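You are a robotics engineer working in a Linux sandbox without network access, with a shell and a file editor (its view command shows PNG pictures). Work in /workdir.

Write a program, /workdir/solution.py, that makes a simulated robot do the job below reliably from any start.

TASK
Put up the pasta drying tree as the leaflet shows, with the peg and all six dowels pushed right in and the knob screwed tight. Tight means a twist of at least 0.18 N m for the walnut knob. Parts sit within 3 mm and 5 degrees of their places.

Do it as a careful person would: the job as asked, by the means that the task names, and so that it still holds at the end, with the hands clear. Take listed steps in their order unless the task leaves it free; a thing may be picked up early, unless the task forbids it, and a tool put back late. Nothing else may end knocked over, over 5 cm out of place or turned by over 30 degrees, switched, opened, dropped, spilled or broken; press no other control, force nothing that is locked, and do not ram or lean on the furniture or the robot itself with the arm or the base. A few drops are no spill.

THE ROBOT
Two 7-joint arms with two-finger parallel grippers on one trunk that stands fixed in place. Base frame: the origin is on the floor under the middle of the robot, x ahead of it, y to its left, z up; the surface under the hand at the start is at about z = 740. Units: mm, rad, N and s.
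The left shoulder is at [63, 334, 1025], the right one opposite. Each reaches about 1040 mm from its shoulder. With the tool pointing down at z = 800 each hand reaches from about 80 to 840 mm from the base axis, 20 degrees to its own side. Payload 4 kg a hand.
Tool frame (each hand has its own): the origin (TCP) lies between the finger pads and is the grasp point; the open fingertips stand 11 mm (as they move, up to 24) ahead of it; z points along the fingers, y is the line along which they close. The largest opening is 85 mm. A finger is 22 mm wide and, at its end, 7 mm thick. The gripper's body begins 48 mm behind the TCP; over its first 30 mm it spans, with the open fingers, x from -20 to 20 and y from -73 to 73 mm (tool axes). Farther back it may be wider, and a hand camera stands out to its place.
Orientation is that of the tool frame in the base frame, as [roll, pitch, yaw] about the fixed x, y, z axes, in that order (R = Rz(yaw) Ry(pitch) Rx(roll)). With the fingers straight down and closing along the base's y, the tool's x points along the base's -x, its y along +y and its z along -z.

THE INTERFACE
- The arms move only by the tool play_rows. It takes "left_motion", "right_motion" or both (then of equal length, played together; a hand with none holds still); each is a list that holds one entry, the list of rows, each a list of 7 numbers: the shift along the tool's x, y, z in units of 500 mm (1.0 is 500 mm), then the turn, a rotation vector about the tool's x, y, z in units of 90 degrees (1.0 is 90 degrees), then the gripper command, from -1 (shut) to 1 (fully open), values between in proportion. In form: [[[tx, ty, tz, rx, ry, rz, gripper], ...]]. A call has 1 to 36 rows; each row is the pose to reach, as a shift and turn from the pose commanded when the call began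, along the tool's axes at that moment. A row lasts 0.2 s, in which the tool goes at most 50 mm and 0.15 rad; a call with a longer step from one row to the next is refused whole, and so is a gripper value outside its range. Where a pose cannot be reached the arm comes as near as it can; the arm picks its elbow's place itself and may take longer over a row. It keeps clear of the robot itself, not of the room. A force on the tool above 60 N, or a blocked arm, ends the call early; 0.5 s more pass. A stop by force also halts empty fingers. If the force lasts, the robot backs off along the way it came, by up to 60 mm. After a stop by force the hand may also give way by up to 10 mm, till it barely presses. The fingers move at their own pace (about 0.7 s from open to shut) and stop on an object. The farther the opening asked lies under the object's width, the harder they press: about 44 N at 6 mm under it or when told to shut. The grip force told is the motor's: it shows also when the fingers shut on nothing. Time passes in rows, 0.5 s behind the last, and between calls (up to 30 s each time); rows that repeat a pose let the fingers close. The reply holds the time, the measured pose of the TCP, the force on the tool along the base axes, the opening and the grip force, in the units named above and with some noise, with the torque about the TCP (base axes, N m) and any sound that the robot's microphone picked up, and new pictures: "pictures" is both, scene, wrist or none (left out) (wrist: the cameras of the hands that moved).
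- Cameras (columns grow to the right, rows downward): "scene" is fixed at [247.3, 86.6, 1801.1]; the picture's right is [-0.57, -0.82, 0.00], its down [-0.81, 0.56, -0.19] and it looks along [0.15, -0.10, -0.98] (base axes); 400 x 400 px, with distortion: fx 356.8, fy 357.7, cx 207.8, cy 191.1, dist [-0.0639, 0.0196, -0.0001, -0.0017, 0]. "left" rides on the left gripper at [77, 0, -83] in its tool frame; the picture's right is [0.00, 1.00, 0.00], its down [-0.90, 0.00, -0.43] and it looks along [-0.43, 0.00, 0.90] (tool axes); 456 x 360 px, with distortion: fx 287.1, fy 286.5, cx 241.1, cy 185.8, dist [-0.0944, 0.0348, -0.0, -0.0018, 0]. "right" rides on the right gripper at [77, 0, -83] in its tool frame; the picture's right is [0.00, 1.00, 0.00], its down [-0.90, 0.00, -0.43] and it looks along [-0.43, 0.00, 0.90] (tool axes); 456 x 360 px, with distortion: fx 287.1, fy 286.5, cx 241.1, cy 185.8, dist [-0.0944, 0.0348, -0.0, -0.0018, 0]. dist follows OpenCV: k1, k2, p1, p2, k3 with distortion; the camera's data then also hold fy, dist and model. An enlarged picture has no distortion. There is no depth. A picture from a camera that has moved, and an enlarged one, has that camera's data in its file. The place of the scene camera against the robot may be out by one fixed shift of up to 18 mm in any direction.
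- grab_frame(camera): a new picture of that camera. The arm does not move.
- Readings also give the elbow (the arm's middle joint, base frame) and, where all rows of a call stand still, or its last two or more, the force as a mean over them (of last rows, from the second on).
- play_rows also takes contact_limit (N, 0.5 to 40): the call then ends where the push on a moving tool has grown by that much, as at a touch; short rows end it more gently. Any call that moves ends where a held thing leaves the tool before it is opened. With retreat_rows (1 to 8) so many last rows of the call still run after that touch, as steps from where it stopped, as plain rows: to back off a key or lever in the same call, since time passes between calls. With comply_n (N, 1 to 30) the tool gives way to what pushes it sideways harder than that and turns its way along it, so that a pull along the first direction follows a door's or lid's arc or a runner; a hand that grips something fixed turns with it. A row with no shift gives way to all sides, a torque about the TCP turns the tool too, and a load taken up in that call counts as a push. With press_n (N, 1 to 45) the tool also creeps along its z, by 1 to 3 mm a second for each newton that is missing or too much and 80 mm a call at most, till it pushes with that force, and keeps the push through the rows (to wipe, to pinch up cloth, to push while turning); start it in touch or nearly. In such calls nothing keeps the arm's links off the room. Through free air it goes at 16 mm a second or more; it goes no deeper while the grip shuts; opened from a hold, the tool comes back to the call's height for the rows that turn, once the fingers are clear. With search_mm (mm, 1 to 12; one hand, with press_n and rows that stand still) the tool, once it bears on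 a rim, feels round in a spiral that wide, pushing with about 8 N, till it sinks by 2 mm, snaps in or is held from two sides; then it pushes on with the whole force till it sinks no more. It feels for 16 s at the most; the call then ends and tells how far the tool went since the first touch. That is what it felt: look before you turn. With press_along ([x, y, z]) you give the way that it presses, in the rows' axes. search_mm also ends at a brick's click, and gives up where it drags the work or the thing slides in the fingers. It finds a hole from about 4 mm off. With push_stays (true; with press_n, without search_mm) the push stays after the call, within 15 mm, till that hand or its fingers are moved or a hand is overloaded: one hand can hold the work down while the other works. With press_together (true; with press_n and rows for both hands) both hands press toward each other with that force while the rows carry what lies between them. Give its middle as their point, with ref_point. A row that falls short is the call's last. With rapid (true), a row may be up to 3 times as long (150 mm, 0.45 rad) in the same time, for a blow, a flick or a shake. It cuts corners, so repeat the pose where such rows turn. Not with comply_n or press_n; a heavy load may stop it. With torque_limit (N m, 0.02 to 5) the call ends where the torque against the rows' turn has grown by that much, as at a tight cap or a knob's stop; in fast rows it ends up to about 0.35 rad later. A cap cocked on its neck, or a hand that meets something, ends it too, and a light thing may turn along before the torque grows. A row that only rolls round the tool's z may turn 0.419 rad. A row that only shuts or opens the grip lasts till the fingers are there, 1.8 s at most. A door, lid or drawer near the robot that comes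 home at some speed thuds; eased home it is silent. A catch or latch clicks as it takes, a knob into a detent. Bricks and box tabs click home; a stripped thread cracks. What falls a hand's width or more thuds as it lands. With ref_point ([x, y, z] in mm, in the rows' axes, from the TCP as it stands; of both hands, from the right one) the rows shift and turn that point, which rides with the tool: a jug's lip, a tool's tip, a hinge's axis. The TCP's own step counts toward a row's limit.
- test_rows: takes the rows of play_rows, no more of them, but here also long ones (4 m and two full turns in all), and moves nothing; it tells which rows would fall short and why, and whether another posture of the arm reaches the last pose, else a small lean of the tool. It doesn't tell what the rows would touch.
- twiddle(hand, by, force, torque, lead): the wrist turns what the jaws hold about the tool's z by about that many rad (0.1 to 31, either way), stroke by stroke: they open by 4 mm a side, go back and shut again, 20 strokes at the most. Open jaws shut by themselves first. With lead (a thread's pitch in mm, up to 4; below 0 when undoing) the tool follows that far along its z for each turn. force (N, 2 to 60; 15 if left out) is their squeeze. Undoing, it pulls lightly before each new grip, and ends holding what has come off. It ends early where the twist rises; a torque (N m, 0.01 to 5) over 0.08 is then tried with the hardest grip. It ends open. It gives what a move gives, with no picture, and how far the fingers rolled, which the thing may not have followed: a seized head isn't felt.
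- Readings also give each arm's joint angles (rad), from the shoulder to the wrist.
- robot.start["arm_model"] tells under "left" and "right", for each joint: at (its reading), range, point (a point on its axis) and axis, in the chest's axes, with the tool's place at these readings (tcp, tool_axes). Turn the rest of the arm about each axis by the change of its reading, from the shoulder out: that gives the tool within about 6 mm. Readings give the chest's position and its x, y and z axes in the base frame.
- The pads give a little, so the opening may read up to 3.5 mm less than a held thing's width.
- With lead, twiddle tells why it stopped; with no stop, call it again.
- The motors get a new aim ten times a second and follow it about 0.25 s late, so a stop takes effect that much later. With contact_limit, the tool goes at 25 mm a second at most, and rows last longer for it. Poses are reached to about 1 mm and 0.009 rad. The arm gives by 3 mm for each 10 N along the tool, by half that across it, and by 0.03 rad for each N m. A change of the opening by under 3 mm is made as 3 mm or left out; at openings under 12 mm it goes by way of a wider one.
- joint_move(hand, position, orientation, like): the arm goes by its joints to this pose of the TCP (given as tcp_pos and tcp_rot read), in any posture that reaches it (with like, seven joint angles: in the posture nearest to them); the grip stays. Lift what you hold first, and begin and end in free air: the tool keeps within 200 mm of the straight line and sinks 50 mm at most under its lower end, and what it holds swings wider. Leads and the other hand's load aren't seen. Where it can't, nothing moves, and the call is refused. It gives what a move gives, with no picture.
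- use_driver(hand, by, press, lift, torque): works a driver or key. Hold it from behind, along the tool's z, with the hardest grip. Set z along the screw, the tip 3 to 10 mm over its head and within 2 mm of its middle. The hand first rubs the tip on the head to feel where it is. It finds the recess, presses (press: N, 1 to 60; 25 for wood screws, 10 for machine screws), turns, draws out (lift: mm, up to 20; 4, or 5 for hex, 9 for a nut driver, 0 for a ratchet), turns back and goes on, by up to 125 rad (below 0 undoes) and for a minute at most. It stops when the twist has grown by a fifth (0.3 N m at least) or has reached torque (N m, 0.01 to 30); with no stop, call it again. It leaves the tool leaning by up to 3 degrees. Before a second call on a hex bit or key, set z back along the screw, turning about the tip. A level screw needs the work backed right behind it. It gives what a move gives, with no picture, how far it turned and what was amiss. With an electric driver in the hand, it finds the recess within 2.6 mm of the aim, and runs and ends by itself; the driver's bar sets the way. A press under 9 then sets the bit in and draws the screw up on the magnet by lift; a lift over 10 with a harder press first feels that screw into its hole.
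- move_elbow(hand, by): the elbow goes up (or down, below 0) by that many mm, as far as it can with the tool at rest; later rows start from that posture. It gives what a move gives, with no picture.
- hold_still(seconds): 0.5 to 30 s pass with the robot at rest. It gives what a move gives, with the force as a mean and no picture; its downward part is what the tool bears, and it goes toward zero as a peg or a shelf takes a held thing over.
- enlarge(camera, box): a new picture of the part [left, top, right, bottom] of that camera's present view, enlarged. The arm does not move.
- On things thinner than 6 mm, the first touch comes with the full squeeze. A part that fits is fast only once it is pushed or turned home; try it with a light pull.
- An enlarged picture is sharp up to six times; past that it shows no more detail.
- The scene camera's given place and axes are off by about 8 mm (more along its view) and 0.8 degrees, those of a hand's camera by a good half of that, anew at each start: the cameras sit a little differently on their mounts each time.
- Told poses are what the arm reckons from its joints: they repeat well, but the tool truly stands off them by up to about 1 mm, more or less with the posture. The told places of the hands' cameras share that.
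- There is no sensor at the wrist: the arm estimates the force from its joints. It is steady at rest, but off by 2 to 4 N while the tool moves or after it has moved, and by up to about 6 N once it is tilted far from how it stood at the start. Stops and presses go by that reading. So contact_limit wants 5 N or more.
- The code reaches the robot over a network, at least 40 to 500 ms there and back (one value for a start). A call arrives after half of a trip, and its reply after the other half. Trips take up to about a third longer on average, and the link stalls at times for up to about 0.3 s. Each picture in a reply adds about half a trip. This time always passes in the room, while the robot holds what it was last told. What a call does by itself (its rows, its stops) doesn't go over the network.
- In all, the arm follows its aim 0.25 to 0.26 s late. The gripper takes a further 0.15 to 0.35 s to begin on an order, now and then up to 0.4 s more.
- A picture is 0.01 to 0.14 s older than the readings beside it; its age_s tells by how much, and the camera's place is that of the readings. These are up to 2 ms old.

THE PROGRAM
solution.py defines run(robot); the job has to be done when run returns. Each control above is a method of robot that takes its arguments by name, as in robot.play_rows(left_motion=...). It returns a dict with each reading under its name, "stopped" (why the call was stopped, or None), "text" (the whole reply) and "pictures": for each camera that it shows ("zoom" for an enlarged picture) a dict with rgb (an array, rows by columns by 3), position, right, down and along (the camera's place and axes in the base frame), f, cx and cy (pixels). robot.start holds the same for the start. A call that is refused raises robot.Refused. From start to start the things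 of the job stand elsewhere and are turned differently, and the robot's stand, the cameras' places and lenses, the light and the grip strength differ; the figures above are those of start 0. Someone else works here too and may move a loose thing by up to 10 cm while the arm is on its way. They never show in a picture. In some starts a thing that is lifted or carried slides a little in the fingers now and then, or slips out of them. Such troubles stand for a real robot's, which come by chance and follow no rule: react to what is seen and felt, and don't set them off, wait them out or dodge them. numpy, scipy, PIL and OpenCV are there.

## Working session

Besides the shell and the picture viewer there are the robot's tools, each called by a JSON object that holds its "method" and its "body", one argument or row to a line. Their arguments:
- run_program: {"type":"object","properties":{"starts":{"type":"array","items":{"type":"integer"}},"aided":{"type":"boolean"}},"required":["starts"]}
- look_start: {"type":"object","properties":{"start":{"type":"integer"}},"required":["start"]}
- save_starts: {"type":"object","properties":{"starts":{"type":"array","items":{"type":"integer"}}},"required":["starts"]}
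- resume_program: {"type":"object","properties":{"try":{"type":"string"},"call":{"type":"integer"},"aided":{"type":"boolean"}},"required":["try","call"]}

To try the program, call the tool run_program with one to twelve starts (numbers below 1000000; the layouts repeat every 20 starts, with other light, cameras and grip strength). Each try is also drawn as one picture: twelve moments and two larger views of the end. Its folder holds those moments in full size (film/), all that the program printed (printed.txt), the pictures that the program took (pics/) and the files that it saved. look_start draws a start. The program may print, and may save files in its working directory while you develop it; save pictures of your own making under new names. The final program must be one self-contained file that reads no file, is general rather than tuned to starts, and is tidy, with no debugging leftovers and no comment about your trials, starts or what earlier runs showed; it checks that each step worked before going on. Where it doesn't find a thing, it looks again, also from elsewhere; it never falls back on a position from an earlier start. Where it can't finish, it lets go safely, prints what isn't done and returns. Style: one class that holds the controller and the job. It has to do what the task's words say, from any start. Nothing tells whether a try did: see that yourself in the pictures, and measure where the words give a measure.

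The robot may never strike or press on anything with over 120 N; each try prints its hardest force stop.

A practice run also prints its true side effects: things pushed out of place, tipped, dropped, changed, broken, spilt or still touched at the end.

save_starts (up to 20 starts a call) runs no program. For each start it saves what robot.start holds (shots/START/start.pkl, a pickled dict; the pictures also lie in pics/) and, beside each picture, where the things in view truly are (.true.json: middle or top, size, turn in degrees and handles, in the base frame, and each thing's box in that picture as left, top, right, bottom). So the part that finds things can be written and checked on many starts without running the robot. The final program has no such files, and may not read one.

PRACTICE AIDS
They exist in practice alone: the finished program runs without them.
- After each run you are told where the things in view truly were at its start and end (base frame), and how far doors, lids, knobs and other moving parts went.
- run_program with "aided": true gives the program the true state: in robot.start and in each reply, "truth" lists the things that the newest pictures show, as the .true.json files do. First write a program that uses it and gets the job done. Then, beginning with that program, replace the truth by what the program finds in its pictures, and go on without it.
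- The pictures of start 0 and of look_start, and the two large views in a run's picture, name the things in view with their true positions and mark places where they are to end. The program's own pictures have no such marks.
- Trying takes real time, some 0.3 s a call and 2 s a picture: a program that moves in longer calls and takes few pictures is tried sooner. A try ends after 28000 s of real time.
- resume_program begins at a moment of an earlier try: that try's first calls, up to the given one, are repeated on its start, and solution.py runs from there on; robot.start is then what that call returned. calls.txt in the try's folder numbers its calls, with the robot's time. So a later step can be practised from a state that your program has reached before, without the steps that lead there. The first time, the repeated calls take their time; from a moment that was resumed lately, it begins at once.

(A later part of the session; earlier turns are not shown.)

View /workdir/view/a.png

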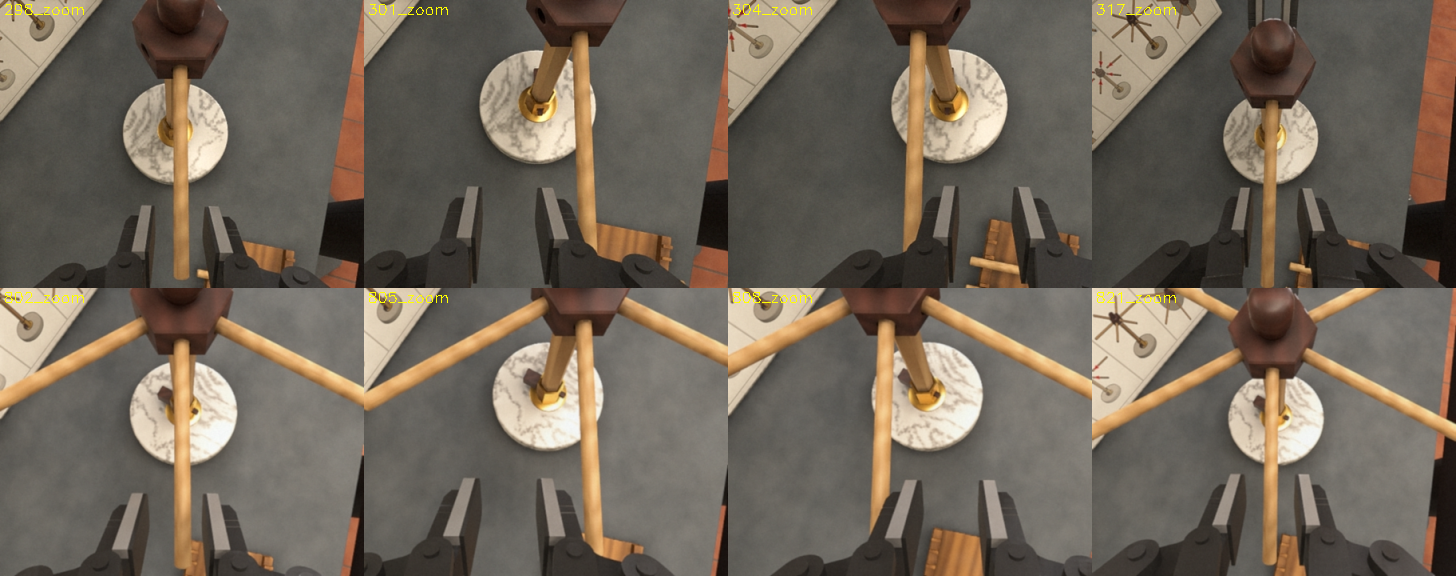

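```bash
cd /workdir && ls && wc -l src/*.py solution.py && diff -r src src_bak_041 && echo same
```

```text
build.py
d1.py
d2.py
d3.py
d4.py
d5.py
d6.py
d7.py
d8.py
d_a.txt
d_b.txt
dims.py
dry.py
dry2.py
dry3.py
dry4.py
dry5.py
dry_023.txt
dry_033.txt
dry_034.txt
dryall.sh
e1.py
e10.py
e11.py
e12.py
e13.py
e2.py
e3.py
e4.py
e5.py
e6.py
e7.py
e8.py
e9.py
ed.py
fail_0_knob_4.pkl
fail_10_head_3.pkl
fail_15_peg_2.pkl
fail_15_post_1.pkl
fail_16_dowel_10.pkl
fail_16_post_1.pkl
fail_4_dowel_8.pkl
fail_6_knob_4.pkl
fd.py
he7.pkl
ik2.py
kin.py
layouts.txt
lg.sh
mont.py
p.py
pe.py
pics
pre.sh
pre_0_4.pkl
pre_10_3.pkl
pre_15_1.pkl
pre_15_2.pkl
pre_16_1.pkl
pre_16_10.pkl
pre_4_8.pkl
pre_6_4.pkl
probe2.py
probe_base.py
q1.py
rg.sh
runs
sc.py
shots
solution.py
sq.sh
src
src_bak_019
src_bak_022
src_bak_025
src_bak_030
src_bak_033
src_bak_036
src_bak_039
src_bak_041
st.py
start0
t1.py
t10.py
t11.py
t12.py
t13.py
t14.py
t15.py
t16.py
t2.py
t3.py
t35.py
t36.py
t37.py
t38.py
t4.py
t40.py
t5.py
t6.py
t7.py
t8.py
t9.py
v1.py
view
views.py
vis.py
   572 src/a_geom.py
  1216 src/b_job.py
   128 src/debug.py
  1790 solution.py
  3706 total
same
```

```bash
cd /workdir && sed -n 1,420p src/b_job.py
```

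```text
# ---------------------------------------------------------------- the job

OTHER = {"left": "right", "right": "left"}
PARK = {"left": shift(290, 420, 1130) @ facing(120), "right": shift(290, -440, 1130) @ facing(-120)}
LOOKOUTS = {hand: [shift(x, y, 1110) @ facing(heading, tilt) for x, y, heading, tilt in places] for hand, places in {
    "left": [(480, 330, 90, -14), (540, 230, 180, -28), (390, 250, 180, -14), (500, 180, 90, -14),
             (520, 420, 90, -14), (480, -20, 90, -14), (470, 330, 0, -12)],
    "right": [(390, -170, 180, -14), (540, -170, 180, -28), (450, -60, 0, -12), (560, -330, -90, -14),
              (400, -360, 180, -14), (500, -20, -90, -14), (450, -320, 0, -12)]}.items()}
EXITS = [(0, 0, 0), (50, 0, 0), (120, 0, 0), (0, 130, 0), (200, 0, 0), (80, 150, 0), (300, 0, 0), (150, 0, 0.2),
         (150, 0, -0.3)]
TRUNK = ball_chain((-30, 0, 600), (-30, 0, 1100), 150)
STACK = ["foot", "post", "peg", "head", "knob"]
DOWELS = [f"dowel {k}" for k in range(1, 7)]
ON_TABLE = [3, 3, 0.7, 0.004, 0.004, 0.1]
IN_FINGERS = np.array([2.5, 0.6, 2.5, 0.008, 0.06, 0.008])
TREE_SPOT, PEG_HEADING, DOWEL_SIDE = np.array([470.0, -10.0]), 115.0, 105.0
ABOVE_DOWELS = grip(shift(z=19.3), 90, 0, 58, 0)
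KNOB_TWIST, HARD_PUSH = 0.27, 45
GOOD_FIT, SURE_FIT = 0.4, 0.58
LOST_TOUCH = "left the tool"


def family(name):
    return name.split()[0]


def kind(name):
    return PARTS[family(name)]


class DryingTree:
    """The controller and the job. A step that goes wrong raises RuntimeError, and is then tried anew."""

    def __init__(self, robot):
        self.robot, self.reading = robot, robot.start
        self.lens, self.mount, self.table_tone = {}, {}, {}
        for hand in SIDE:
            picture = robot.start["pictures"][hand]
            axes = Rotation.from_matrix(np.c_[picture["right"], picture["down"], picture["along"]]).as_matrix()
            self.mount[hand] = inv(self.tool(hand)) @ frame(picture["position"], axes)
            self.lens[hand] = picture["f"], np.array([picture["cx"], picture["cy"]])
        self.asked = {hand: 85.0 for hand in SIDE}
        self.load = {hand: None for hand in SIDE}
        self.where, self.doubts = {}, {}
        self.tree = []
        self.backdrop = cKDTree([[2000.0, 0, 0]])
        self.way_out = {}
        self.pending = None
        self.upset = set()
        self.balks = []

    # ------------------------------------------------------------ readings and plain moves

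    def tool(self, hand):
        axes = Rotation.from_euler("xyz", self.reading[f"{hand}_tcp_rot"]).as_matrix()
        return frame(self.reading[f"{hand}_tcp_pos"], axes)

    def joints(self, hand):
        return np.array(self.reading[f"{hand}_joint angles"])

    def opening(self, hand):
        return self.reading[f"{hand}_opening"]

    def force(self, hand):
        return np.array(self.reading[f"{hand}_wrist_force"])

    def order(self, control, **arguments):
        """Makes a call, keeps track of what the hands carry, and tells why the call stopped early, if it did."""
        self.reading = getattr(self.robot, control)(**arguments)
        stopped = self.reading["stopped"] or ""
        for hand, load in self.load.items():
            if load:
                self.where[load.name] = self.tool(hand) @ load.pose
                if LOST_TOUCH in stopped or abs(self.opening(hand) - load.width) > 4.5:
                    self.check_load(hand)
        return stopped

    def check_load(self, hand):
        """Lets the fingers settle, and makes sure that they still hold their part as before."""
        load, self.load[hand] = self.load[hand], None
        self.order("hold_still", seconds=1.5)
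        if self.opening(hand) < 2.5:
            self.upset.add(family(load.name))
            del self.where[load.name]
            raise RuntimeError(f"the {load.name} has left the fingers")
        self.load[hand], before, load.width = load, load.width, self.opening(hand)
        if abs(load.width - before) > 4.5:
            raise RuntimeError(f"the {load.name} has slid in the fingers")

    def motion(self, hand, rows):
        """A hand's argument for rows of shifts (mm) and turns (rad) in its tool's axes."""
        command = min(self.asked[hand] / 42.5 - 1, 1)
        rows = np.c_[np.array(rows) / ([500] * 3 + [np.pi / 2] * 3), [command] * len(rows)]
        return {f"{hand}_motion": [rows.tolist()]}

    def play(self, hand, rows, **options):
        return self.order("play_rows", **self.motion(hand, rows), **options)

    def glide(self, hand, pose, step=25.0, **options):
        """Goes straight to a pose."""
        change = inv(self.tool(hand)) @ pose
        row = np.r_[change[:3, 3], rotvec(change)]
        count = min(35, int(max(norm(row[:3]) / step, norm(row[3:]) / 0.1)) + 1)
        stopped = self.play(hand, np.minimum(np.arange(1, count + 2) / count, 1)[:, None] * row, **options)
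        return self.glide(hand, pose, step, **options) if LOST_TOUCH in stopped else stopped

    def set_fingers(self, hand, opening):
        self.asked[hand] = opening
        self.play(hand, np.zeros((2, 6)))

    # ------------------------------------------------------------ planned moves

    def wall(self):
        """How far to the left the arm may go."""
        return max(590, self.where["rest"][1, 3] + 300 if "rest" in self.where else 0)

    def posture(self, hand, pose, near=None):
        """The most comfortable joint angles for a pose, with their cost; None if it is out of reach."""
        found = []
        for swivel in range(-15, 80, 10):
            for joints, elbow in inverse(hand, pose, swivel):
                strain = np.clip(0.5 - (JOINT_RANGE - abs(joints)), 0, None)
                if strain.max() < 0.42:
                    cost = (((swivel - 25) / 60) ** 2 + 8 * strain @ strain + 5 * max(0.7 - abs(joints[3]), 0)
                            + 3 * max(0.4 - abs(joints[5]), 0) + max(elbow[1] + 100 - self.wall(), 0) / 10
                            + 1.5 * max(abs(joints[4]) - 1.5, 0))
                    cost += 0 if near is None else 0.5 * ((joints - near) ** 2).sum()
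                    found.append(Record(joints=joints, cost=cost))
        return min(found, key=lambda p: p.cost, default=None)

    def arm_balls(self, hand, joints, opening, tool=None):
        reckoned, elbow, wrist = forward(hand, joints)
        tool, balls = reckoned if tool is None else tool, hand_balls(opening)
        balls[:, :3] = moved(tool, balls[:, :3])
        balls = [balls, ball_chain((shoulder(hand) + elbow) / 2, elbow, 58), ball_chain(elbow, wrist, 52)]
        if self.load[hand]:
            skin = moved(tool @ self.load[hand].pose, kind(self.load[hand].name).skin)
            balls.append(np.c_[skin, np.zeros(len(skin))])
        return np.vstack(balls)

    def room(self, hand, bodies, skip=()):
        """The clearance of each of these sets of balls from all that is known, up to 60 mm."""
        balls = np.vstack(bodies)
        points, radii = balls[:, :3], balls[:, 3]
        gaps = np.min([points[:, 2] - TABLE, self.wall() - points[:, 1], 1000 - points[:, 0]], 0)
        clouds = [(EYE, self.backdrop)]
        carried = self.load[hand].name if self.load[hand] else None
        clouds += [(pose, kind(name).cloud) for name, pose in self.where.items() if name not in (carried, *skip)]
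        for pose, cloud in clouds:
            gaps = np.minimum(gaps, cloud.query(moved(inv(pose), points), distance_upper_bound=120)[0])
        other = OTHER[hand]
        near = np.vstack([TRUNK, self.arm_balls(other, self.joints(other), self.opening(other), self.tool(other))])
        gaps = np.minimum(gaps, (cdist(points, near[:, :3]) - near[:, 3]).min(1)) - radii
        return np.minimum(np.minimum.reduceat(gaps, np.cumsum([0] + [len(b) for b in bodies[:-1]])), 60)

    def burden(self, hand, poses, opening, skip=()):
        """How awkward these poses are for an arm; infinite if one is out of reach or touches something."""
        first = self.posture(hand, poses[0])
        postures = [first] + [first and self.posture(hand, pose, first.joints) for pose in poses[1:]]
        if None in postures:
            return np.inf
        room = self.room(hand, [self.arm_balls(hand, p.joints, opening) for p in postures], skip)
        return np.inf if room.min() < 0.5 else np.mean([p.cost for p in postures]) + 3 / room.min()

    def slack(self, hand, postures):
        """By how much a path through these joint angles keeps its distance; the ends may be closer, but the
        last must be free."""
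        bodies, error = [], self.tool(hand)[:3, 3] - forward(hand, postures[0])[0][:3, 3]
        for a, b in zip(postures[:-1], postures[1:]):
            leg = np.linspace(a, b, int(abs(b - a).max() / 0.07) + 6)
            tools = [frame(e) @ forward(hand, joints)[0] for joints, e in zip(leg, np.linspace(error, 0, len(leg)))]
            heights, error = np.array(tools)[:, 2, 3], 0 * error
            if heights.min() < heights[[0, -1]].min() - 40:
                return -np.inf
            bodies += [self.arm_balls(hand, joints, self.opening(hand), tool) for joints, tool in zip(leg, tools)]
        room = self.room(hand, bodies)
        track = np.array([body[0, :3] for body in bodies])
        from_ends = [room[k] - 3 + 0.12 * norm(track - track[k], axis=1) for k in (0, -1)]
        return (room - np.min([*from_ends, 0 * room + 22], 0)).min() if room[-1] > -2 else -np.inf

    def routes(self, hand, pose):
        """Free ways to a pose, as lists of stops with their joint angles, the plainest first."""
        start, goal, spare = self.tool(hand), self.posture(hand, pose), []
        exits = [[[shift(*inwards * (shoulder(hand) - end[:3, 3])[:2], up) @ end @ shift(z=-back)] * (up + back > 0)
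                  for up, back, inwards in EXITS] for end in (start, pose)]
        for end, ways in zip((start, pose), exits) if len(self.tree) > 3 else ():
            aside = turn("z", bearing(end[:3, 3] - self.middle("foot")))[:3, 0]
            ways += [[frame(far * aside + up * UP) @ end] for far, up in ((90, 20), (170, 40))]
        routes = [exits[0][a] + exits[1][b] + [pose] for a, b in sorted(np.ndindex(*map(len, exits)), key=sum)]
        lifted = [route for route in routes if len(route) == 3]
        routes += [[a, between(a, b, 0.5), b, c] for a, b, c in lifted] + [[a, PARK[hand], b, c] for a, b, c in lifted]
        upright = frame(start[:3, 3] + 30 * UP) @ facing(bearing(-start[:3, 0]))
        routes += [[upright, *last, pose] for last in exits[1]]
        for route in routes if goal else []:
            postures = [self.posture(hand, stop, goal.joints if gap(stop, pose)[1] < 1 else self.joints(hand))
                        for stop in route[:-1]] + [goal]
            if None not in postures and all(abs(p.joints[3]) > 0.62 for p in postures[:-1]):
                postures = [self.joints(hand)] + [p.joints for p in postures]
                stops = [(stop if joints is b else forward(hand, joints)[0], joints)
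                         for a, b, stop in zip(postures, postures[1:], route) for joints in stages(hand, a, b)]
                slack = self.slack(hand, postures)
                if slack >= 0 and len(stops) == len(route):
                    yield stops
                elif slack > -14:
                    spare.append((len(stops) - min(slack, 0), stops))
        if goal and min(start[2, 3], pose[2, 3]) > 1090 and not self.load[hand]:
            yield [(pose, goal.joints)]
        yield from (stops for _, stops in sorted(spare, key=lambda option: option[0]))

    def jump(self, hand, pose, joints, splits=2):
        """Moves by the joints, in shorter stages if need be; tells whether the arm agreed to."""
        try:
            stopped = self.order("joint_move", hand=hand, position=pose[:3, 3].tolist(), like=joints.tolist(),
                                 orientation=Rotation.from_matrix(pose[:3, :3]).as_euler("xyz").tolist())
        except self.robot.Refused:
            halfway = (self.joints(hand) + joints) / 2
            return (splits > 0 and self.slack(hand, [self.joints(hand), joints]) > -8
                    and self.jump(hand, forward(hand, halfway)[0], halfway, splits - 1)
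                    and self.jump(hand, pose, joints, splits - 1))
        if stopped and LOST_TOUCH not in stopped:
            self.rise(hand)
            raise RuntimeError(f"the {hand} hand was stopped on its way: {stopped}")
        return not stopped

    def advance(self, hand, pose, joints):
        """Goes on to a route's next stop. A loaded arm keeps its tool level of its own accord, and so keeps to
        the planned path only in short stages."""
        halts = stages(hand, self.joints(hand), joints, 5)[:-1] if self.load[hand] else []
        return all(self.jump(hand, forward(hand, halt)[0], halt) for halt in halts) and self.jump(hand, pose, joints)

    def travel(self, hand, pose):
        """Goes to a pose by the joints, over whatever is in the way."""
        for _ in range(4):
            start = self.tool(hand)
            if max(gap(start, pose)) < 2:
                return
            for route in islice(self.routes(hand, pose), 12):
                if all(self.advance(hand, *stop) for stop in route):
                    return
                if max(gap(start, self.tool(hand))) > 2:
                    break
            else:
                break
        if self.load[hand]:
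            self.balks.append((hand, self.load[hand].origin @ inv(self.load[hand].pose)))
        raise RuntimeError(f"the {hand} hand finds no free way")

    def rise(self, hand):
        """Goes straight up as far as it can, unless the tree overhangs the hand."""
        here, lower = self.tool(hand), set(self.where) - set(self.tree[3:])
        for lift in np.array([1110, 1050, 990]) - here[2, 3]:
            way = [shift(z=z) @ here for z in np.linspace(lift, 0, 12, endpoint=False)]
            if lift > 10 and self.burden(hand, way, self.opening(hand), lower) < np.inf:
                self.glide(hand, way[0])
                break

    def park(self, hand):
        self.travel(hand, PARK[hand])

    # ------------------------------------------------------------ seeing

    def look(self, hand, points=None):
        """A picture of a hand's camera, enlarged on these points."""
        self.order("hold_still", seconds=0.5)
        tool, size = self.tool(hand), np.array([WIDTH, HEIGHT])
        view = Record(hand=hand, tool=tool, camera=tool @ self.mount[hand], f=self.lens[hand][0],
                      centre=self.lens[hand][1], fingers=placed(fingers(self.opening(hand)), tool))
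        box = np.r_[0, 0, size]
        if points is not None:
            uv = np.clip(pixels(view, points), 0, size)
            span = np.clip(((np.ptp(uv, axis=0) + 24) / size).max(), 0.2, 1) * size
            corner = np.clip((uv.min(0) + uv.max(0) - span) / 2, 0, size - span)
            box = np.r_[corner, corner + span]
        picture = self.robot.enlarge(camera=hand, box=box.round().astype(int).tolist())["pictures"]["zoom"]
        rgb = np.zeros((HEIGHT, WIDTH, 3), np.float32)
        rgb[:picture["rgb"].shape[0], :picture["rgb"].shape[1]] = picture["rgb"][:HEIGHT, :WIDTH]
        view.f, view.centre = picture["f"], np.array([picture["cx"], picture["cy"]])
        view.smooth, view.tones = cv2.GaussianBlur(rgb, (0, 0), 0.7), tones(rgb)
        view.blind = grown(silhouette(view, view.fingers), 11)
        if hand not in self.table_tone:
            ground = on_level(view, np.dstack(np.meshgrid(range(WIDTH), range(HEIGHT))), TABLE)
            self.table_tone[hand] = np.median(view.tones[~view.blind & (abs(ground[..., 0] - 500) < 140)], 0)
        view.tones -= self.table_tone[hand]
        return view

    def body(self, name):
        return placed(kind(name).shape, self.where[name])

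    def surroundings(self, name, view):
        """What may hide a part in a view."""
        other = OTHER[view.hand]
        near = [n for n, pose in self.where.items()
                if n not in (name, "rest") and (n in self.tree or any(x and x.name == n for x in self.load.values()))]
        return [self.body(n) for n in near] + [placed(fingers(self.opening(other)), self.tool(other))]

    def refit(self, name, view, spread, pivot, starts=None, earlier=(), least=GOOD_FIT):
        """Measures a part anew, near where it is thought to be; tells how well it fitted, 0 if it was not there."""
        found = max((fit(kind(name).shape, [view, *earlier], start, spread, pivot, self.surroundings(name, view))
                     for start in starts or [self.where[name]]), key=lambda result: result.support)
        if found.score < least:
            return 0
        self.where[name] = found.pose
        return found.score

    def middle(self, name):
        return moved(self.where[name], kind(name).middle)

    def sightings(self, view, name):
        """The patches of a picture that look like a loose part, each with its likely poses."""
        part, found, fallen = kind(name), [], self.fallen(name)
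        patches = strands if fallen and part is kind("dowel") else lumps if part.colour == "walnut" else blobs
        rest = material(view, "wood") & (part is kind("dowel") or fallen)
        ground = material(view, "table") | material(view, "marble") | view.blind | rest
        tree = silhouette(view, [s for n in self.tree[1:] if name != "foot" for s in self.body(n)])
        for strictness in (0, 1, -1):
            for blob in patches(view, material(view, part.colour, strictness), TABLE + 16):
                if (blob.whole and blob.middle[0] > 180 and part.length[0] < blob.length < part.length[1]
                        and part.width[0] * (0.5 if fallen else 1) < blob.width < part.width[1]
                        and self.backdrop.query(np.linspace(blob.middle, view.camera[:3, 3], 40))[0].min() > 20
                        and tree[blob.patch].mean() < 0.3
                        and all((blob.patch & other.patch).sum() < 0.4 * blob.patch.sum() for other in found)):
                    around = grown(blob.patch, 15) & ~grown(blob.patch, 7)
                    blob.guesses = guesses(view, blob, part, part.lies if fallen else part.lies[:1],
                                           TABLE + 16 * (rest[around].mean() > 0.15))
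                    if ground[around].mean() > 0.6 and blob.guesses[0].overlap > 0.5:
                        found.append(blob)
        return sorted(found, key=lambda blob: -blob.guesses[0].overlap)

    def fallen(self, name):
        """Whether a mishap may have left parts of this kind lying anyhow."""
        return family(name) in self.upset and name != "foot"

    def settle(self, name, views, blob):
        """The pose of the part behind a patch in the first of these views, however it has come to rest."""
        part, found = kind(name), []
        spread = np.r_[3, 3, 3, [6 / max(part.length[0], 30)] * 2, 0.15 if name == "head" else 0.001]

        def best(starts, spread):
            return max((fit(part.shape, views, start, spread, start @ frame(part.middle),
                            self.surroundings(name, views[0])) for start in starts), key=lambda result: result.support)

        for floor in (0, 10, 20, 28):
            for guess in guesses(views[0], blob, part, part.lies, TABLE + floor)[:9]:
                body = placed(part.shape, guess.pose)
                filled = [material(view, part.colour, -1)[drawn(view, body)] for view in views]
                found.append((np.concatenate(filled).mean(), guess.pose))
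        pose = best([pose for _, pose in sorted(found, key=lambda option: -option[0])[:14]], spread).pose
        return best([pose @ double for double in part.doubles], spread / 2)

    def study(self, hand, names):
        """Looks from three sides at those of these parts that may have fallen, and notes just how they lie.
        Tells which of them it could not make out."""
        names = [name for name in names if self.fallen(name)]
        unsure, stops = set(names), [shift(-35, -45), shift(-35, 45), shift(x=15)]
        for name in names:
            pose = self.vantage(hand, name, stops) if name in unsure else None
            if pose is None:
                continue
            part, middle, views = kind(name), self.middle(name), []
            self.travel(hand, pose @ stops[0])
            for stop in stops:
                self.glide(hand, pose @ stop)
                views.insert(0, self.look(hand, middle + (part.length[1] / 2 + 10) * COMPASS))
            first, blobs_seen = max(((view, self.sightings(view, name)) for view in views), key=lambda s: len(s[1]))
            for blob in blobs_seen:
                found = self.settle(name, [first, *(view for view in views if view is not first)], blob)
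                apart = {n: part.cloud.query(moved(inv(self.where[n]) @ found.pose, part.skin))[0].mean()
                         for n in names if kind(n) is part}
                nearest = min(apart, key=apart.get)
                if found.score > GOOD_FIT and apart[nearest] < 25:
                    self.where[nearest] = found.pose
                    unsure.discard(nearest)
        return unsure

    def vantage(self, hand, name, stops):
        """A free pose, with these stops round it, from which a loose part is in sight; None if there is none."""
        self.set_fingers(hand, 85)
        distance = max(1.5 * kind(name).length[1], 270)
        poses = [(self.burden(hand, [pose @ stop for stop in stops], 85) + more / 100 + abs(tilt + 15) / 30, pose)
                 for more, heading, tilt in product((0, 70, 150), range(0, 360, 45), (-30, -15, 0, 15))
                 for pose in [self.viewpoint(hand, self.middle(name), heading, tilt, distance + more)]]
        poses = [pose for cost, pose in sorted(poses, key=lambda option: option[0]) if cost < np.inf]
        return next((pose for pose in poses if self.in_sight(hand, name, [pose @ stop for stop in stops])
                     and next(self.routes(hand, pose @ stops[0]), None)), None)

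    def in_sight(self, hand, name, poses):
        """Whether the tree leaves a camera's view of a part free at these poses of its hand."""
        rays = np.vstack([np.linspace(self.middle(name), (pose @ self.mount[hand])[:3, 3], 60) for pose in poses])
        return all(kind(n).cloud.query(moved(inv(self.where[n]), rays))[0].min() > 12 for n in self.tree[1:])

    def note_backdrop(self, view):
        """Takes pale things at the back, such as the leaflet, for walls that lean away from their near edges."""
        for blob in blobs(view, material(view, "marble"), TABLE):
            if blob.length > 200 or not blob.whole and blob.edge[:, 0].max() > 820:
                edge = blob.edge[(blob.edge[:, 0] > 600) & (blob.edge[:, 0] < 1000)]
                strips = edge[:, 1] // 12
                near = [edge[strips == strip][edge[strips == strip, 0].argmin()] for strip in set(strips)]
                wall = [(x + 0.45 * h, y, TABLE + h) for x, y in near for h in range(0, 290, 12)]
                self.backdrop = cKDTree(np.vstack([self.backdrop.data, *wall]))

    def note_parts(self, view, names):
        """Notes roughly where these loose parts lie; tells which of them were seen."""
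        seen = set()
        for group in set(map(family, names)):
            wanted = sorted(name for name in names if name.startswith(group))
            others = [self.middle(n) for n in self.where if n.startswith(group) and n not in wanted + self.tree]
            found = [b for b in self.sightings(view, group) if all(norm((b.middle - m)[:2]) > 20 for m in others)]
            for name, blob in zip(wanted, found):
                self.where[name] = blob.guesses[0].pose
                self.doubts[name] = [guess.pose for guess in blob.guesses[1:3]]
                seen.add(name)
        return seen

    def tour(self, hand, near=None):
        """Pictures from one lookout after another; if a point is given, those that look towards it come first."""
        def distance(lookout):
            return 0 if near is None else norm(moved(lookout @ self.mount[hand], [0, 0, 450])[:2] - near[:2])

        self.set_fingers(hand, 85)
```

```bash
cd /workdir && sed -n 420,830p src/b_job.py
```

```text
        self.set_fingers(hand, 85)
        for lookout in sorted(LOOKOUTS[hand], key=distance):
            if next(self.routes(hand, lookout), None):
                self.travel(hand, lookout)
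                yield self.look(hand)

    def search(self, hand, names, near=None):
        """Looks from one place after another till these loose parts are seen, and forgets those that are not.
        A sighting that a closer look does not bear out counts only if no better one is had."""
        missing, glimpses = {name for name in names if name not in self.tree}, {}
        for count, view in enumerate(self.tour(hand, near) if missing else []):
            if not self.tree:
                self.note_backdrop(view)
            seen = self.note_parts(view, missing)
            unsure = self.study(hand, sorted(seen))
            glimpses.update({name: self.where[name] for name in unsure})
            missing -= seen - unsure
            if not missing and (count or near is not None):
                break
        self.where = {name: pose for name, pose in self.where.items() if name not in missing}
        self.where.update({name: pose for name, pose in glimpses.items() if name in missing})

    def survey(self):
        """Looks for all loose parts: with each hand for its own, and then for those that the other has missed."""
        for hand, names in (("left", ["rest", *DOWELS]), ("right", STACK)):
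            self.search(hand, names)
            self.park(hand)
        for hand, names in (("left", STACK), ("right", DOWELS)):
            self.search(hand, [name for name in names if name not in self.where])
            self.park(hand)

    def find(self, hand, name):
        """Looks for a part that is not where it was."""
        last = name if name in self.where else "foot"
        self.search(hand, ["rest", *DOWELS] if name in DOWELS else [name],
                    self.middle(last) if last in self.where else None)
        if name not in self.where:
            raise RuntimeError(f"the {name} is not to be seen")

    def viewpoint(self, hand, target, heading, tilt, distance):
        """The tool's pose that puts a point in the middle of the picture."""
        camera = facing(heading, tilt) @ self.mount[hand]
        return frame(target - distance * camera[:3, 2] - camera[:3, 3], facing(heading, tilt))

    def measure(self, hand, name):
        """Measures a loose part that is in view, roughly where it is thought to be."""
        part, middle = kind(name), self.middle(name)
        view = self.look(hand, np.vstack([extent(self.body(name)) + 18 * way for way in COMPASS]))
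        starts = [self.where[name]]
        if not self.fallen(name):
            starts += self.doubts.pop(name, [])
            starts += [guess.pose for blob in self.sightings(view, name) for guess in blob.guesses[:3]
                       if norm((blob.middle - middle)[:2]) < 18]
        self.refit(name, view, ON_TABLE, frame(middle), starts, least=0)
        starts = [self.where[name] @ double for double in part.doubles]
        return self.refit(name, view, ON_TABLE, frame(self.middle(name)), starts) and self.coloured(name, view)

    def coloured(self, name, view):
        """Whether the picture has the part's colour where the part is thought to be."""
        mask = drawn(view, self.body(name))
        return mask.any() and material(view, kind(name).colour, -1)[mask].mean() > 0.4

    def measure_foot(self, view):
        """Measures the bare foot in a view, with any heading; tells whether it was there."""
        pose = frame(self.where["foot"][:3, 3]) @ turn("z", bearing(self.where["foot"][:3, 0]))
        for spread in (12, 3):
            pose = fit(FOOT[:1], [view], pose, [spread, spread, spread, 0.008, 0.008, 0.001], pose).pose
        starts = [pose @ turn("z", angle) for angle in (0, 15, -15, 30)]
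        found = max((fit(FOOT[:4], [view], start, [1.5, 1.5, 2, 0.01, 0.01, 0.12], start @ shift(z=26))
                     for start in starts), key=lambda result: result.support)
        self.where["foot"] = found.pose
        return found.score > 0.6

    def calibrate(self, hand):
        """Looks at the foot from several sides. That gives the camera's true place on the hand, and the
        foot's pose with the way of its cross hole."""
        if "foot" not in self.where:
            self.find(hand, "foot")
        sights = []
        for heading, tilts in ((10, (15, 0)), (-70, (15, 0)), (-160, (-40, -25)), (-240, (5, -15, -30))):
            poses = [self.viewpoint(hand, self.middle("foot"), -heading * SIDE[hand], t, 240) for t in tilts]
            poses = [pose for pose in poses if self.burden(hand, [pose, shift(z=-15) @ pose], 85) < 2.5]
            if poses:
                self.travel(hand, poses[0])
                view = self.look(hand, extent(self.body("foot")))
                if not self.measure_foot(view):
                    del self.where["foot"]
                    raise RuntimeError("the foot is not where it was seen")
                sights.append((view, self.where["foot"]))

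        def misfit(x):
            socket = shift(x[6], x[7], TABLE + 40) @ turn("z", x[8])
            errors = [inv(socket) @ view.camera @ twist(x[:6]) @ inv(view.camera) @ pose @ shift(z=40)
                      for view, pose in sights]
            return np.concatenate([x[:3] / 25, x[3:6] * 40] + [np.r_[e[:3, 3], 100 * rotvec(e)] for e in errors])

        sights = [(view, pose @ min(SIXTHS, key=lambda s: gap(pose @ s, sights[-1][1])[1])) for view, pose in sights]
        while len(sights) > 2:
            last = sights[-1][1]
            solved = least_squares(misfit, np.r_[np.zeros(6), last[:2, 3], bearing(last[:3, 0])])
            errors = abs(solved.fun[6:]).reshape(-1, 6).max(1)
            if errors.max() < 1.3:
                break
            del sights[errors.argmax()]
        else:
            raise RuntimeError("the views of the foot disagree")
        hole = max(SIXTHS[:3], key=lambda s: sum(
            fit(FOOT, [view], pose @ s, [0.2, 0.2, 0.2, 0.002, 0.002, 0.005], pose).support for view, pose in sights))
        self.mount[hand] = self.mount[hand] @ twist(solved.x[:6])
        self.where["foot"] = shift(*solved.x[6:8], TABLE) @ turn("z", solved.x[8]) @ hole

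    def move_tree(self, change):
        for name in self.tree:
            self.where[name] = change @ self.where[name]

    def refit_tree(self, name, view, spread, pivot):
        """Measures one part of the tree anew; the others go with it."""
        before = self.where[name]
        if not self.refit(name, view, spread, frame(pivot)):
            raise RuntimeError(f"the {name} is not where it was")
        self.where[name], change = before, self.where[name] @ inv(before)
        self.move_tree(change)

    def find_tree(self):
        """Measures the tree anew from high above, wherever it stands and however it is turned."""
        hand, before = "right", self.where["foot"]
        shape = [s for name in self.tree for s in placed(self.body(name), inv(before))]
        for wide in self.tour(hand, self.middle("foot")):
            pose = frame(disc(wide, material(wide, "marble"), TABLE + 26, 80) - self.middle("foot")) @ before
            uv = pixels(wide, extent(placed(FOOT, pose)))
            if (uv < 0).any() or (uv > [WIDTH, HEIGHT]).any() or norm((wide.camera - pose)[:2, 3]) < 90:
                continue
            close = self.look(hand, extent(placed(FOOT, pose)))
            pose = fit(FOOT[:1], [close], pose, [6, 6, 1, 0.004, 0.004, 0.001], pose).pose
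            found = max((fit(shape, [wide, close], pose @ turn("z", angle), [1, 1, 0.7, 0.003, 0.003, 0.08], pose)
                         for angle in range(0, 360, 15)),
                        key=lambda result: result.support - 0.5 * min(gap(result.pose, before)[1], 60))
            if found.score > GOOD_FIT:
                self.move_tree(shift(*found.pose[:2, 3], TABLE) @ turn("z", bearing(found.pose[:3, 0])) @ inv(before))
                return self.park(hand)
        raise RuntimeError("the foot is not to be seen")

    # ------------------------------------------------------------ handling

    def pick(self, hand, name, ends, grips):
        """Takes a loose part with one of these grips that also suits one of its end poses.
        Grips that have failed are noted as balks and not tried again."""
        for attempt in range(7):
            if name not in self.where:
                self.find(hand, name)
            hold = self.choose_grip(hand, name, ends, grips)
            if not hold:
                raise RuntimeError(f"there is no way to grip the {name}")
            self.set_fingers(hand, hold.opening)
            if not next(self.routes(hand, shift(z=60) @ self.where[name] @ hold.pose), None):
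                self.balks.append((hand, self.where[name] @ hold.pose))
                continue
            self.travel(hand, shift(z=60) @ self.where[name] @ hold.pose)
            if not self.measure(hand, name):
                self.upset.update([family(name)] if attempt else [])
                self.find(hand, name)
                continue
            hold = self.choose_grip(hand, name, ends, grips, near=self.tool(hand))
            if hold and gap(self.tool(hand), self.where[name] @ hold.pose)[1] < 25 and self.take(hand, name, hold):
                return
        raise RuntimeError(f"the {name} could not be taken")

    def take(self, hand, name, hold):
        """Comes down on a part, makes sure that it is still there, grips it and lifts it; tells whether that worked."""
        goal = self.where[name] @ hold.pose
        self.asked[hand], self.way_out[hand] = hold.opening, shift(z=45) @ goal
        self.glide(hand, shift(z=45) @ goal)
        self.glide(hand, goal, step=5, contact_limit=8)
        arrived = gap(self.tool(hand), goal)[0] < 4
        view = self.look(hand, extent(self.body(name)))
        there = self.refit(name, view, [1, 1, 0.7, 0.004, 0.004, 0.015], frame(self.middle(name)))
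        if there and self.coloured(name, view):
            origin = self.where[name]
            if arrived:
                if gap(self.tool(hand), origin @ hold.pose)[0] > 0.8:
                    self.glide(hand, origin @ hold.pose)
                self.set_fingers(hand, 0)
            if arrived and -4.5 < self.opening(hand) - hold.width < 2:
                self.load[hand] = Record(name=name, pose=inv(self.tool(hand)) @ origin, width=hold.width, origin=origin)
            else:
                self.set_fingers(hand, hold.opening)
                self.balks.append((hand, goal))
        self.glide(hand, shift(z=30 if self.load[hand] else 60) @ self.tool(hand))
        del self.way_out[hand]
        return self.load[hand] is not None

    def grip_options(self, hand, name, lie, grips):
        """The ways in which an arm can grip a part that lies so, the easiest first."""
        options = []
        for twin, hold in product(kind(name).twins, grips):
            tool = lie @ twin @ hold.pose
            if (abs(tool[2, 1]) < 0.25 and tool[2, 2] < -0.5
                    and all(max(gap(tool, pose)) > 4 for balked, pose in self.balks if balked == hand)):
                poses = [tool, shift(z=60) @ tool]
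                cost, opening = min((self.burden(hand, poses, hold.width + play, [name]) + 6 / play, hold.width + play)
                                    for play in (20, 11, 6))
                if cost < np.inf:
                    cost += hold.toll + min(self.burden(hand, [shift(z=z) @ tool for z in (150, 240)], opening), 3)
                    options.append(Record(**vars(hold), lie=lie @ twin, opening=opening, cost=cost))
        return sorted(options, key=lambda option: option.cost)

    def awkwardness(self, hand, name, hold, ends):
        """How awkward it is to bring a part in this grip to the easiest of its end poses."""
        return min(self.burden(hand, [shift(z=z) @ end @ hold.pose for z in (0, 25)], hold.width, [name, "foot"])
                   for end in ends)

    def choose_grip(self, hand, name, ends, grips, near=None):
        options = self.grip_options(hand, name, self.where[name], grips)
        for hold in options:
            hold.cost += self.awkwardness(hand, name, hold, ends)
            hold.cost += 0 if near is None else gap(hold.lie @ hold.pose, near)[1] / 30
        hold = min(options, key=lambda option: option.cost, default=None)
        if hold and hold.cost < np.inf:
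            self.where[name] = hold.lie
            return hold

    def carry(self, hand, name, ends, grips):
        """Moves a loose part to whichever of these poses suits the arm."""
        self.pick(hand, name, ends, grips)
        load = self.load[hand]
        ends = sorted(ends, key=lambda end: gap(end, load.origin)[1] / 200 + self.burden(
            hand, [shift(z=z) @ end @ inv(load.pose) for z in (3, 25)], load.width + 16))
        free = (end for end in ends if next(self.routes(hand, shift(z=25) @ end @ inv(load.pose)), None))
        self.put_down(hand, next(free, ends[0]))

    def free_places(self, hand, name, lie, grips, shun):
        """Poses of a part on the table, away from all else, in which a hand can take it; the best first."""
        part, places = kind(name), []
        if name == "post":
            lie = max((lie @ sixth for sixth in SIXTHS), key=lambda pose: pose[2, :3] @ self.where[name][2, :3])
        others = [moved(pose, kind(n).skin) for n, pose in self.where.items() if n != name]
        others = cKDTree(np.vstack([*others, *shun, self.backdrop.data]))

        def crowding(place):
            return (max(70 - others.query(moved(place, part.skin))[0].min(), 0) / 20
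                    + norm((moved(place, part.middle) - self.middle(name))[:2]) / 400)

        for heading in range(0, 360, 30):
            place = min((shift(x, y * SIDE[hand], TABLE) @ turn("z", heading) @ lie
                         for x in range(400, 601, 40) for y in range(60, 421, 40)), key=crowding)
            places += [(hold.cost + crowding(place), place) for hold in self.grip_options(hand, name, place, grips)[:1]]
        return [place for _, place in sorted(places, key=lambda option: option[0])]

    def relay(self, hand, name, grips, shun=()):
        """Lays a part at a free place, so turned that this hand can take it with one of these grips. If that
        can't be done in one go, a head or knob is laid on its side first, or the part on the other hand's side."""
        part = kind(name)
        righting = [hold for hold in part.spare if hold.pose[2, 2] < -0.5]
        on_side = [(hand, part.lies[1], righting)] if name in ("head", "knob") else []
        for taker, lie, holds in [(hand, part.lies[0], grips), *on_side, (OTHER[hand], part.lies[0], part.spare)]:
            places = self.free_places(taker, name, lie, holds, shun)
            for ends, carrier in product((places[:4], places[4:]), (hand, OTHER[hand])):
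                if ends and self.choose_grip(carrier, name, ends, part.spare):
                    self.park(OTHER[carrier])
                    self.carry(carrier, name, ends, part.spare)
                    self.study(carrier, [name])
                    return self.park(carrier)
        raise RuntimeError(f"there is no way to grip the {name}")

    def lies_ready(self, hand, name, grips):
        return any(hold.cost < 10 for hold in self.grip_options(hand, name, self.where[name], grips))

    def lay_ready(self, hand, name):
        """Makes sure that a part lies where and how a hand can grip it for its joint."""
        grips = kind(name).grips
        if name == "post":
            grips = [hold for hold in grips if self.awkwardness(hand, name, hold, self.seats(name)) < np.inf]
        if name not in self.where:
            self.find(hand, name)
        for _ in range(3):
            if not self.lies_ready(hand, name, grips):
                self.relay(hand, name, grips)

    def regard(self, hand, view):
        """Measures how the held part sits in the fingers, also if it has slid or rolled there."""
        load = self.load[hand]
        pivot = view.tool @ shift(z=fingertip(load.width) - 10)
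        score = self.refit(load.name, view, IN_FINGERS, pivot)
        if score < 0.75:
            starts = [pivot @ turn("y", angle) @ inv(pivot) @ self.where[load.name] @ slide
                      for angle in range(-21, 22, 7) for slide in SLIDES[:5]]
            least = max(score + 0.1, GOOD_FIT)
            score = self.refit(load.name, view, 2 * IN_FINGERS, pivot, starts, least=least) or score
        if score < (GOOD_FIT if load.name == "peg" else SURE_FIT):
            raise RuntimeError(f"the {load.name} is not to be seen in the fingers")
        load.pose = inv(view.tool) @ self.where[load.name]

    def let_go(self, hand):
        """Opens the fingers and draws them back."""
        width, self.load[hand] = self.opening(hand), None
        self.way_out[hand] = self.tool(hand) @ shift(z=-45)
        self.set_fingers(hand, width + 16)
        self.glide(hand, self.way_out.pop(hand))

    def put_down(self, hand, pose, height=25):
        goal = pose @ inv(self.load[hand].pose)
        if max(gap(self.tool(hand), shift(z=height) @ goal)) > 8:
            self.travel(hand, shift(z=height) @ goal)
        self.glide(hand, shift(z=height - 13) @ goal)
        self.glide(hand, shift(z=-0.5) @ goal, step=3, contact_limit=10)
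        self.let_go(hand)

    def hold_tree(self, hand, pose, width):
        """Comes along the fingers to this pose on the tree and grips it."""
        self.way_out[hand] = pose @ shift(z=-45)
        self.glide(hand, pose @ shift(z=-35))
        self.glide(hand, pose, step=5, contact_limit=8)
        if gap(self.tool(hand), pose)[0] < 4:
            self.set_fingers(hand, 0)
        if not -4.5 < self.opening(hand) - width < 2.5:
            raise RuntimeError(f"the {hand} hand has no hold on the tree")

    def free_hands(self):
        """Takes the hands out of the work, puts back what they hold, and parks them."""
        for hand in sorted(self.way_out, key=lambda h: not self.load[h]):
            if not self.load[hand]:
                self.set_fingers(hand, self.opening(hand) + 16)
            self.glide(hand, self.way_out.pop(hand), step=5, contact_limit=25)
        for hand in sorted(SIDE, key=lambda h: bool(self.load[h])):
            if self.load[hand]:
                self.put_down(hand, self.load[hand].origin, 75)
            self.rise(hand)
            self.park(hand)

    # ------------------------------------------------------------ joining

    def mouths(self, name):
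        """The frames of the holes that a part may go into, on its host; z is the way in."""
        if name == "post":
            return "foot", [half @ shift(z=66) @ FLIP for half in HALVES]
        if name == "peg":
            far = abs(wrapped(bearing(self.where["foot"][:3, 0]) - PEG_HEADING)) > 90
            return "foot", [HALVES[int(far)] @ shift(-15.5, 0, 47) @ ACROSS]
        if name == "head":
            return "post", [sixth @ shift(z=215.5) @ FLIP for sixth in SIXTHS]
        if name == "knob":
            return "head", [sixth @ shift(z=38) @ FLIP for sixth in SIXTHS]
        return "head", [self.face()]

    def face(self):
        """The mouth of the hole in the head that is being worked on. The holes are filled anticlockwise."""
        faces = [sixth @ shift(-29, 0, 13) @ ACROSS for sixth in SIXTHS]
        dowels = [moved(inv(self.where["head"]), self.middle(name)) for name in self.tree if name in DOWELS]
        if dowels:
            return faces[(round(bearing(-dowels[-1]) / 60) + (not self.pending)) % 6]
        return min(faces, key=lambda face: abs(self.askew(face)))

    def askew(self, face, side=DOWEL_SIDE):
        """By how much the tree has to turn for this hole to look towards a side, by default the left hand's."""
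        return wrapped(side - bearing(-(self.where["head"] @ face)[:3, 2]))

    def seats(self, name):
        host, mouths = self.mouths(name)
        return [self.where[host] @ mouth @ shift(z=kind(name).depth) @ inv(kind(name).lead) for mouth in mouths]

    def hole(self, joint):
        return self.where[joint.host] @ joint.mouth

    def depth(self, joint):
        return (inv(self.hole(joint)) @ self.where[joint.name] @ kind(joint.name).lead)[2, 3]

    def inserted(self, joint, depth):
        """The tool's pose that holds the part in line with its hole, at this depth."""
        return self.hole(joint) @ shift(z=depth) @ inv(self.load[joint.hand].pose @ kind(joint.name).lead)

    def watch(self, joint, back):
        """Measures the held part and its hole in one picture, which reaches so far back from the mouth."""
        hole = self.hole(joint)
        view = self.look(joint.hand, moved(hole, list(product((-24, 24), (-24, 24), (-back, 30)))))
        self.regard(joint.hand, view)
        self.refit_tree(joint.host, view, [1.5, 1.5, 1, 0.006, 0.006, 0.03], hole[:3, 3])

    def bring(self, hand, name, standoff, aside=0.0):
        """Takes a part and brings it before its hole, a little aside so that the camera sees both."""
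        self.pick(hand, name, self.seats(name), kind(name).grips)
        host, mouths = self.mouths(name)
        joints = [Record(hand=hand, name=name, host=host, mouth=mouth, standoff=standoff, aside=aside,
                         felt=False, force=0) for mouth in mouths]
        joint = min(joints, key=lambda j: self.burden(
            hand, [self.inserted(j, -standoff), self.inserted(j, kind(name).depth)], self.load[hand].width, self.tree))
        self.travel(hand, self.inserted(joint, -standoff - 15) @ shift(x=-aside))
        return joint

    def line_up(self, joint):
        hand, aside = joint.hand, shift(x=-joint.aside)
        for _ in range(4):
            self.glide(hand, self.inserted(joint, -joint.standoff) @ aside)
            self.watch(joint, joint.standoff + 40)
            distance, angle = gap(self.tool(hand), self.inserted(joint, -joint.standoff) @ aside)
            if distance < 3 and angle < 2:
                self.glide(hand, self.inserted(joint, -joint.standoff))
                self.way_out[hand] = self.inserted(joint, -joint.standoff - 15)
                return
        raise RuntimeError(f"the {joint.name} does not come in line")

    def press(self, joint, force, **options):
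        way = self.tool(joint.hand)[:3, :3].T @ self.hole(joint)[:3, 2]
        self.play(joint.hand, np.zeros((8, 6)), press_n=force, press_along=way.tolist(), **options)

    def push_in(self, joint, forces, least):
        """Pushes the held part into its hole, harder and harder, till it is seen to be home and the hand has gone
        that far too. It is let go if it is at least so deep."""
        hand, home = joint.hand, kind(joint.name).depth
        self.line_up(joint)
        mouth, way = self.inserted(joint, 0)[:3, 3], self.hole(joint)[:3, 2]
        self.glide(hand, self.inserted(joint, home + 2), step=3, contact_limit=forces[0] + 4)
```

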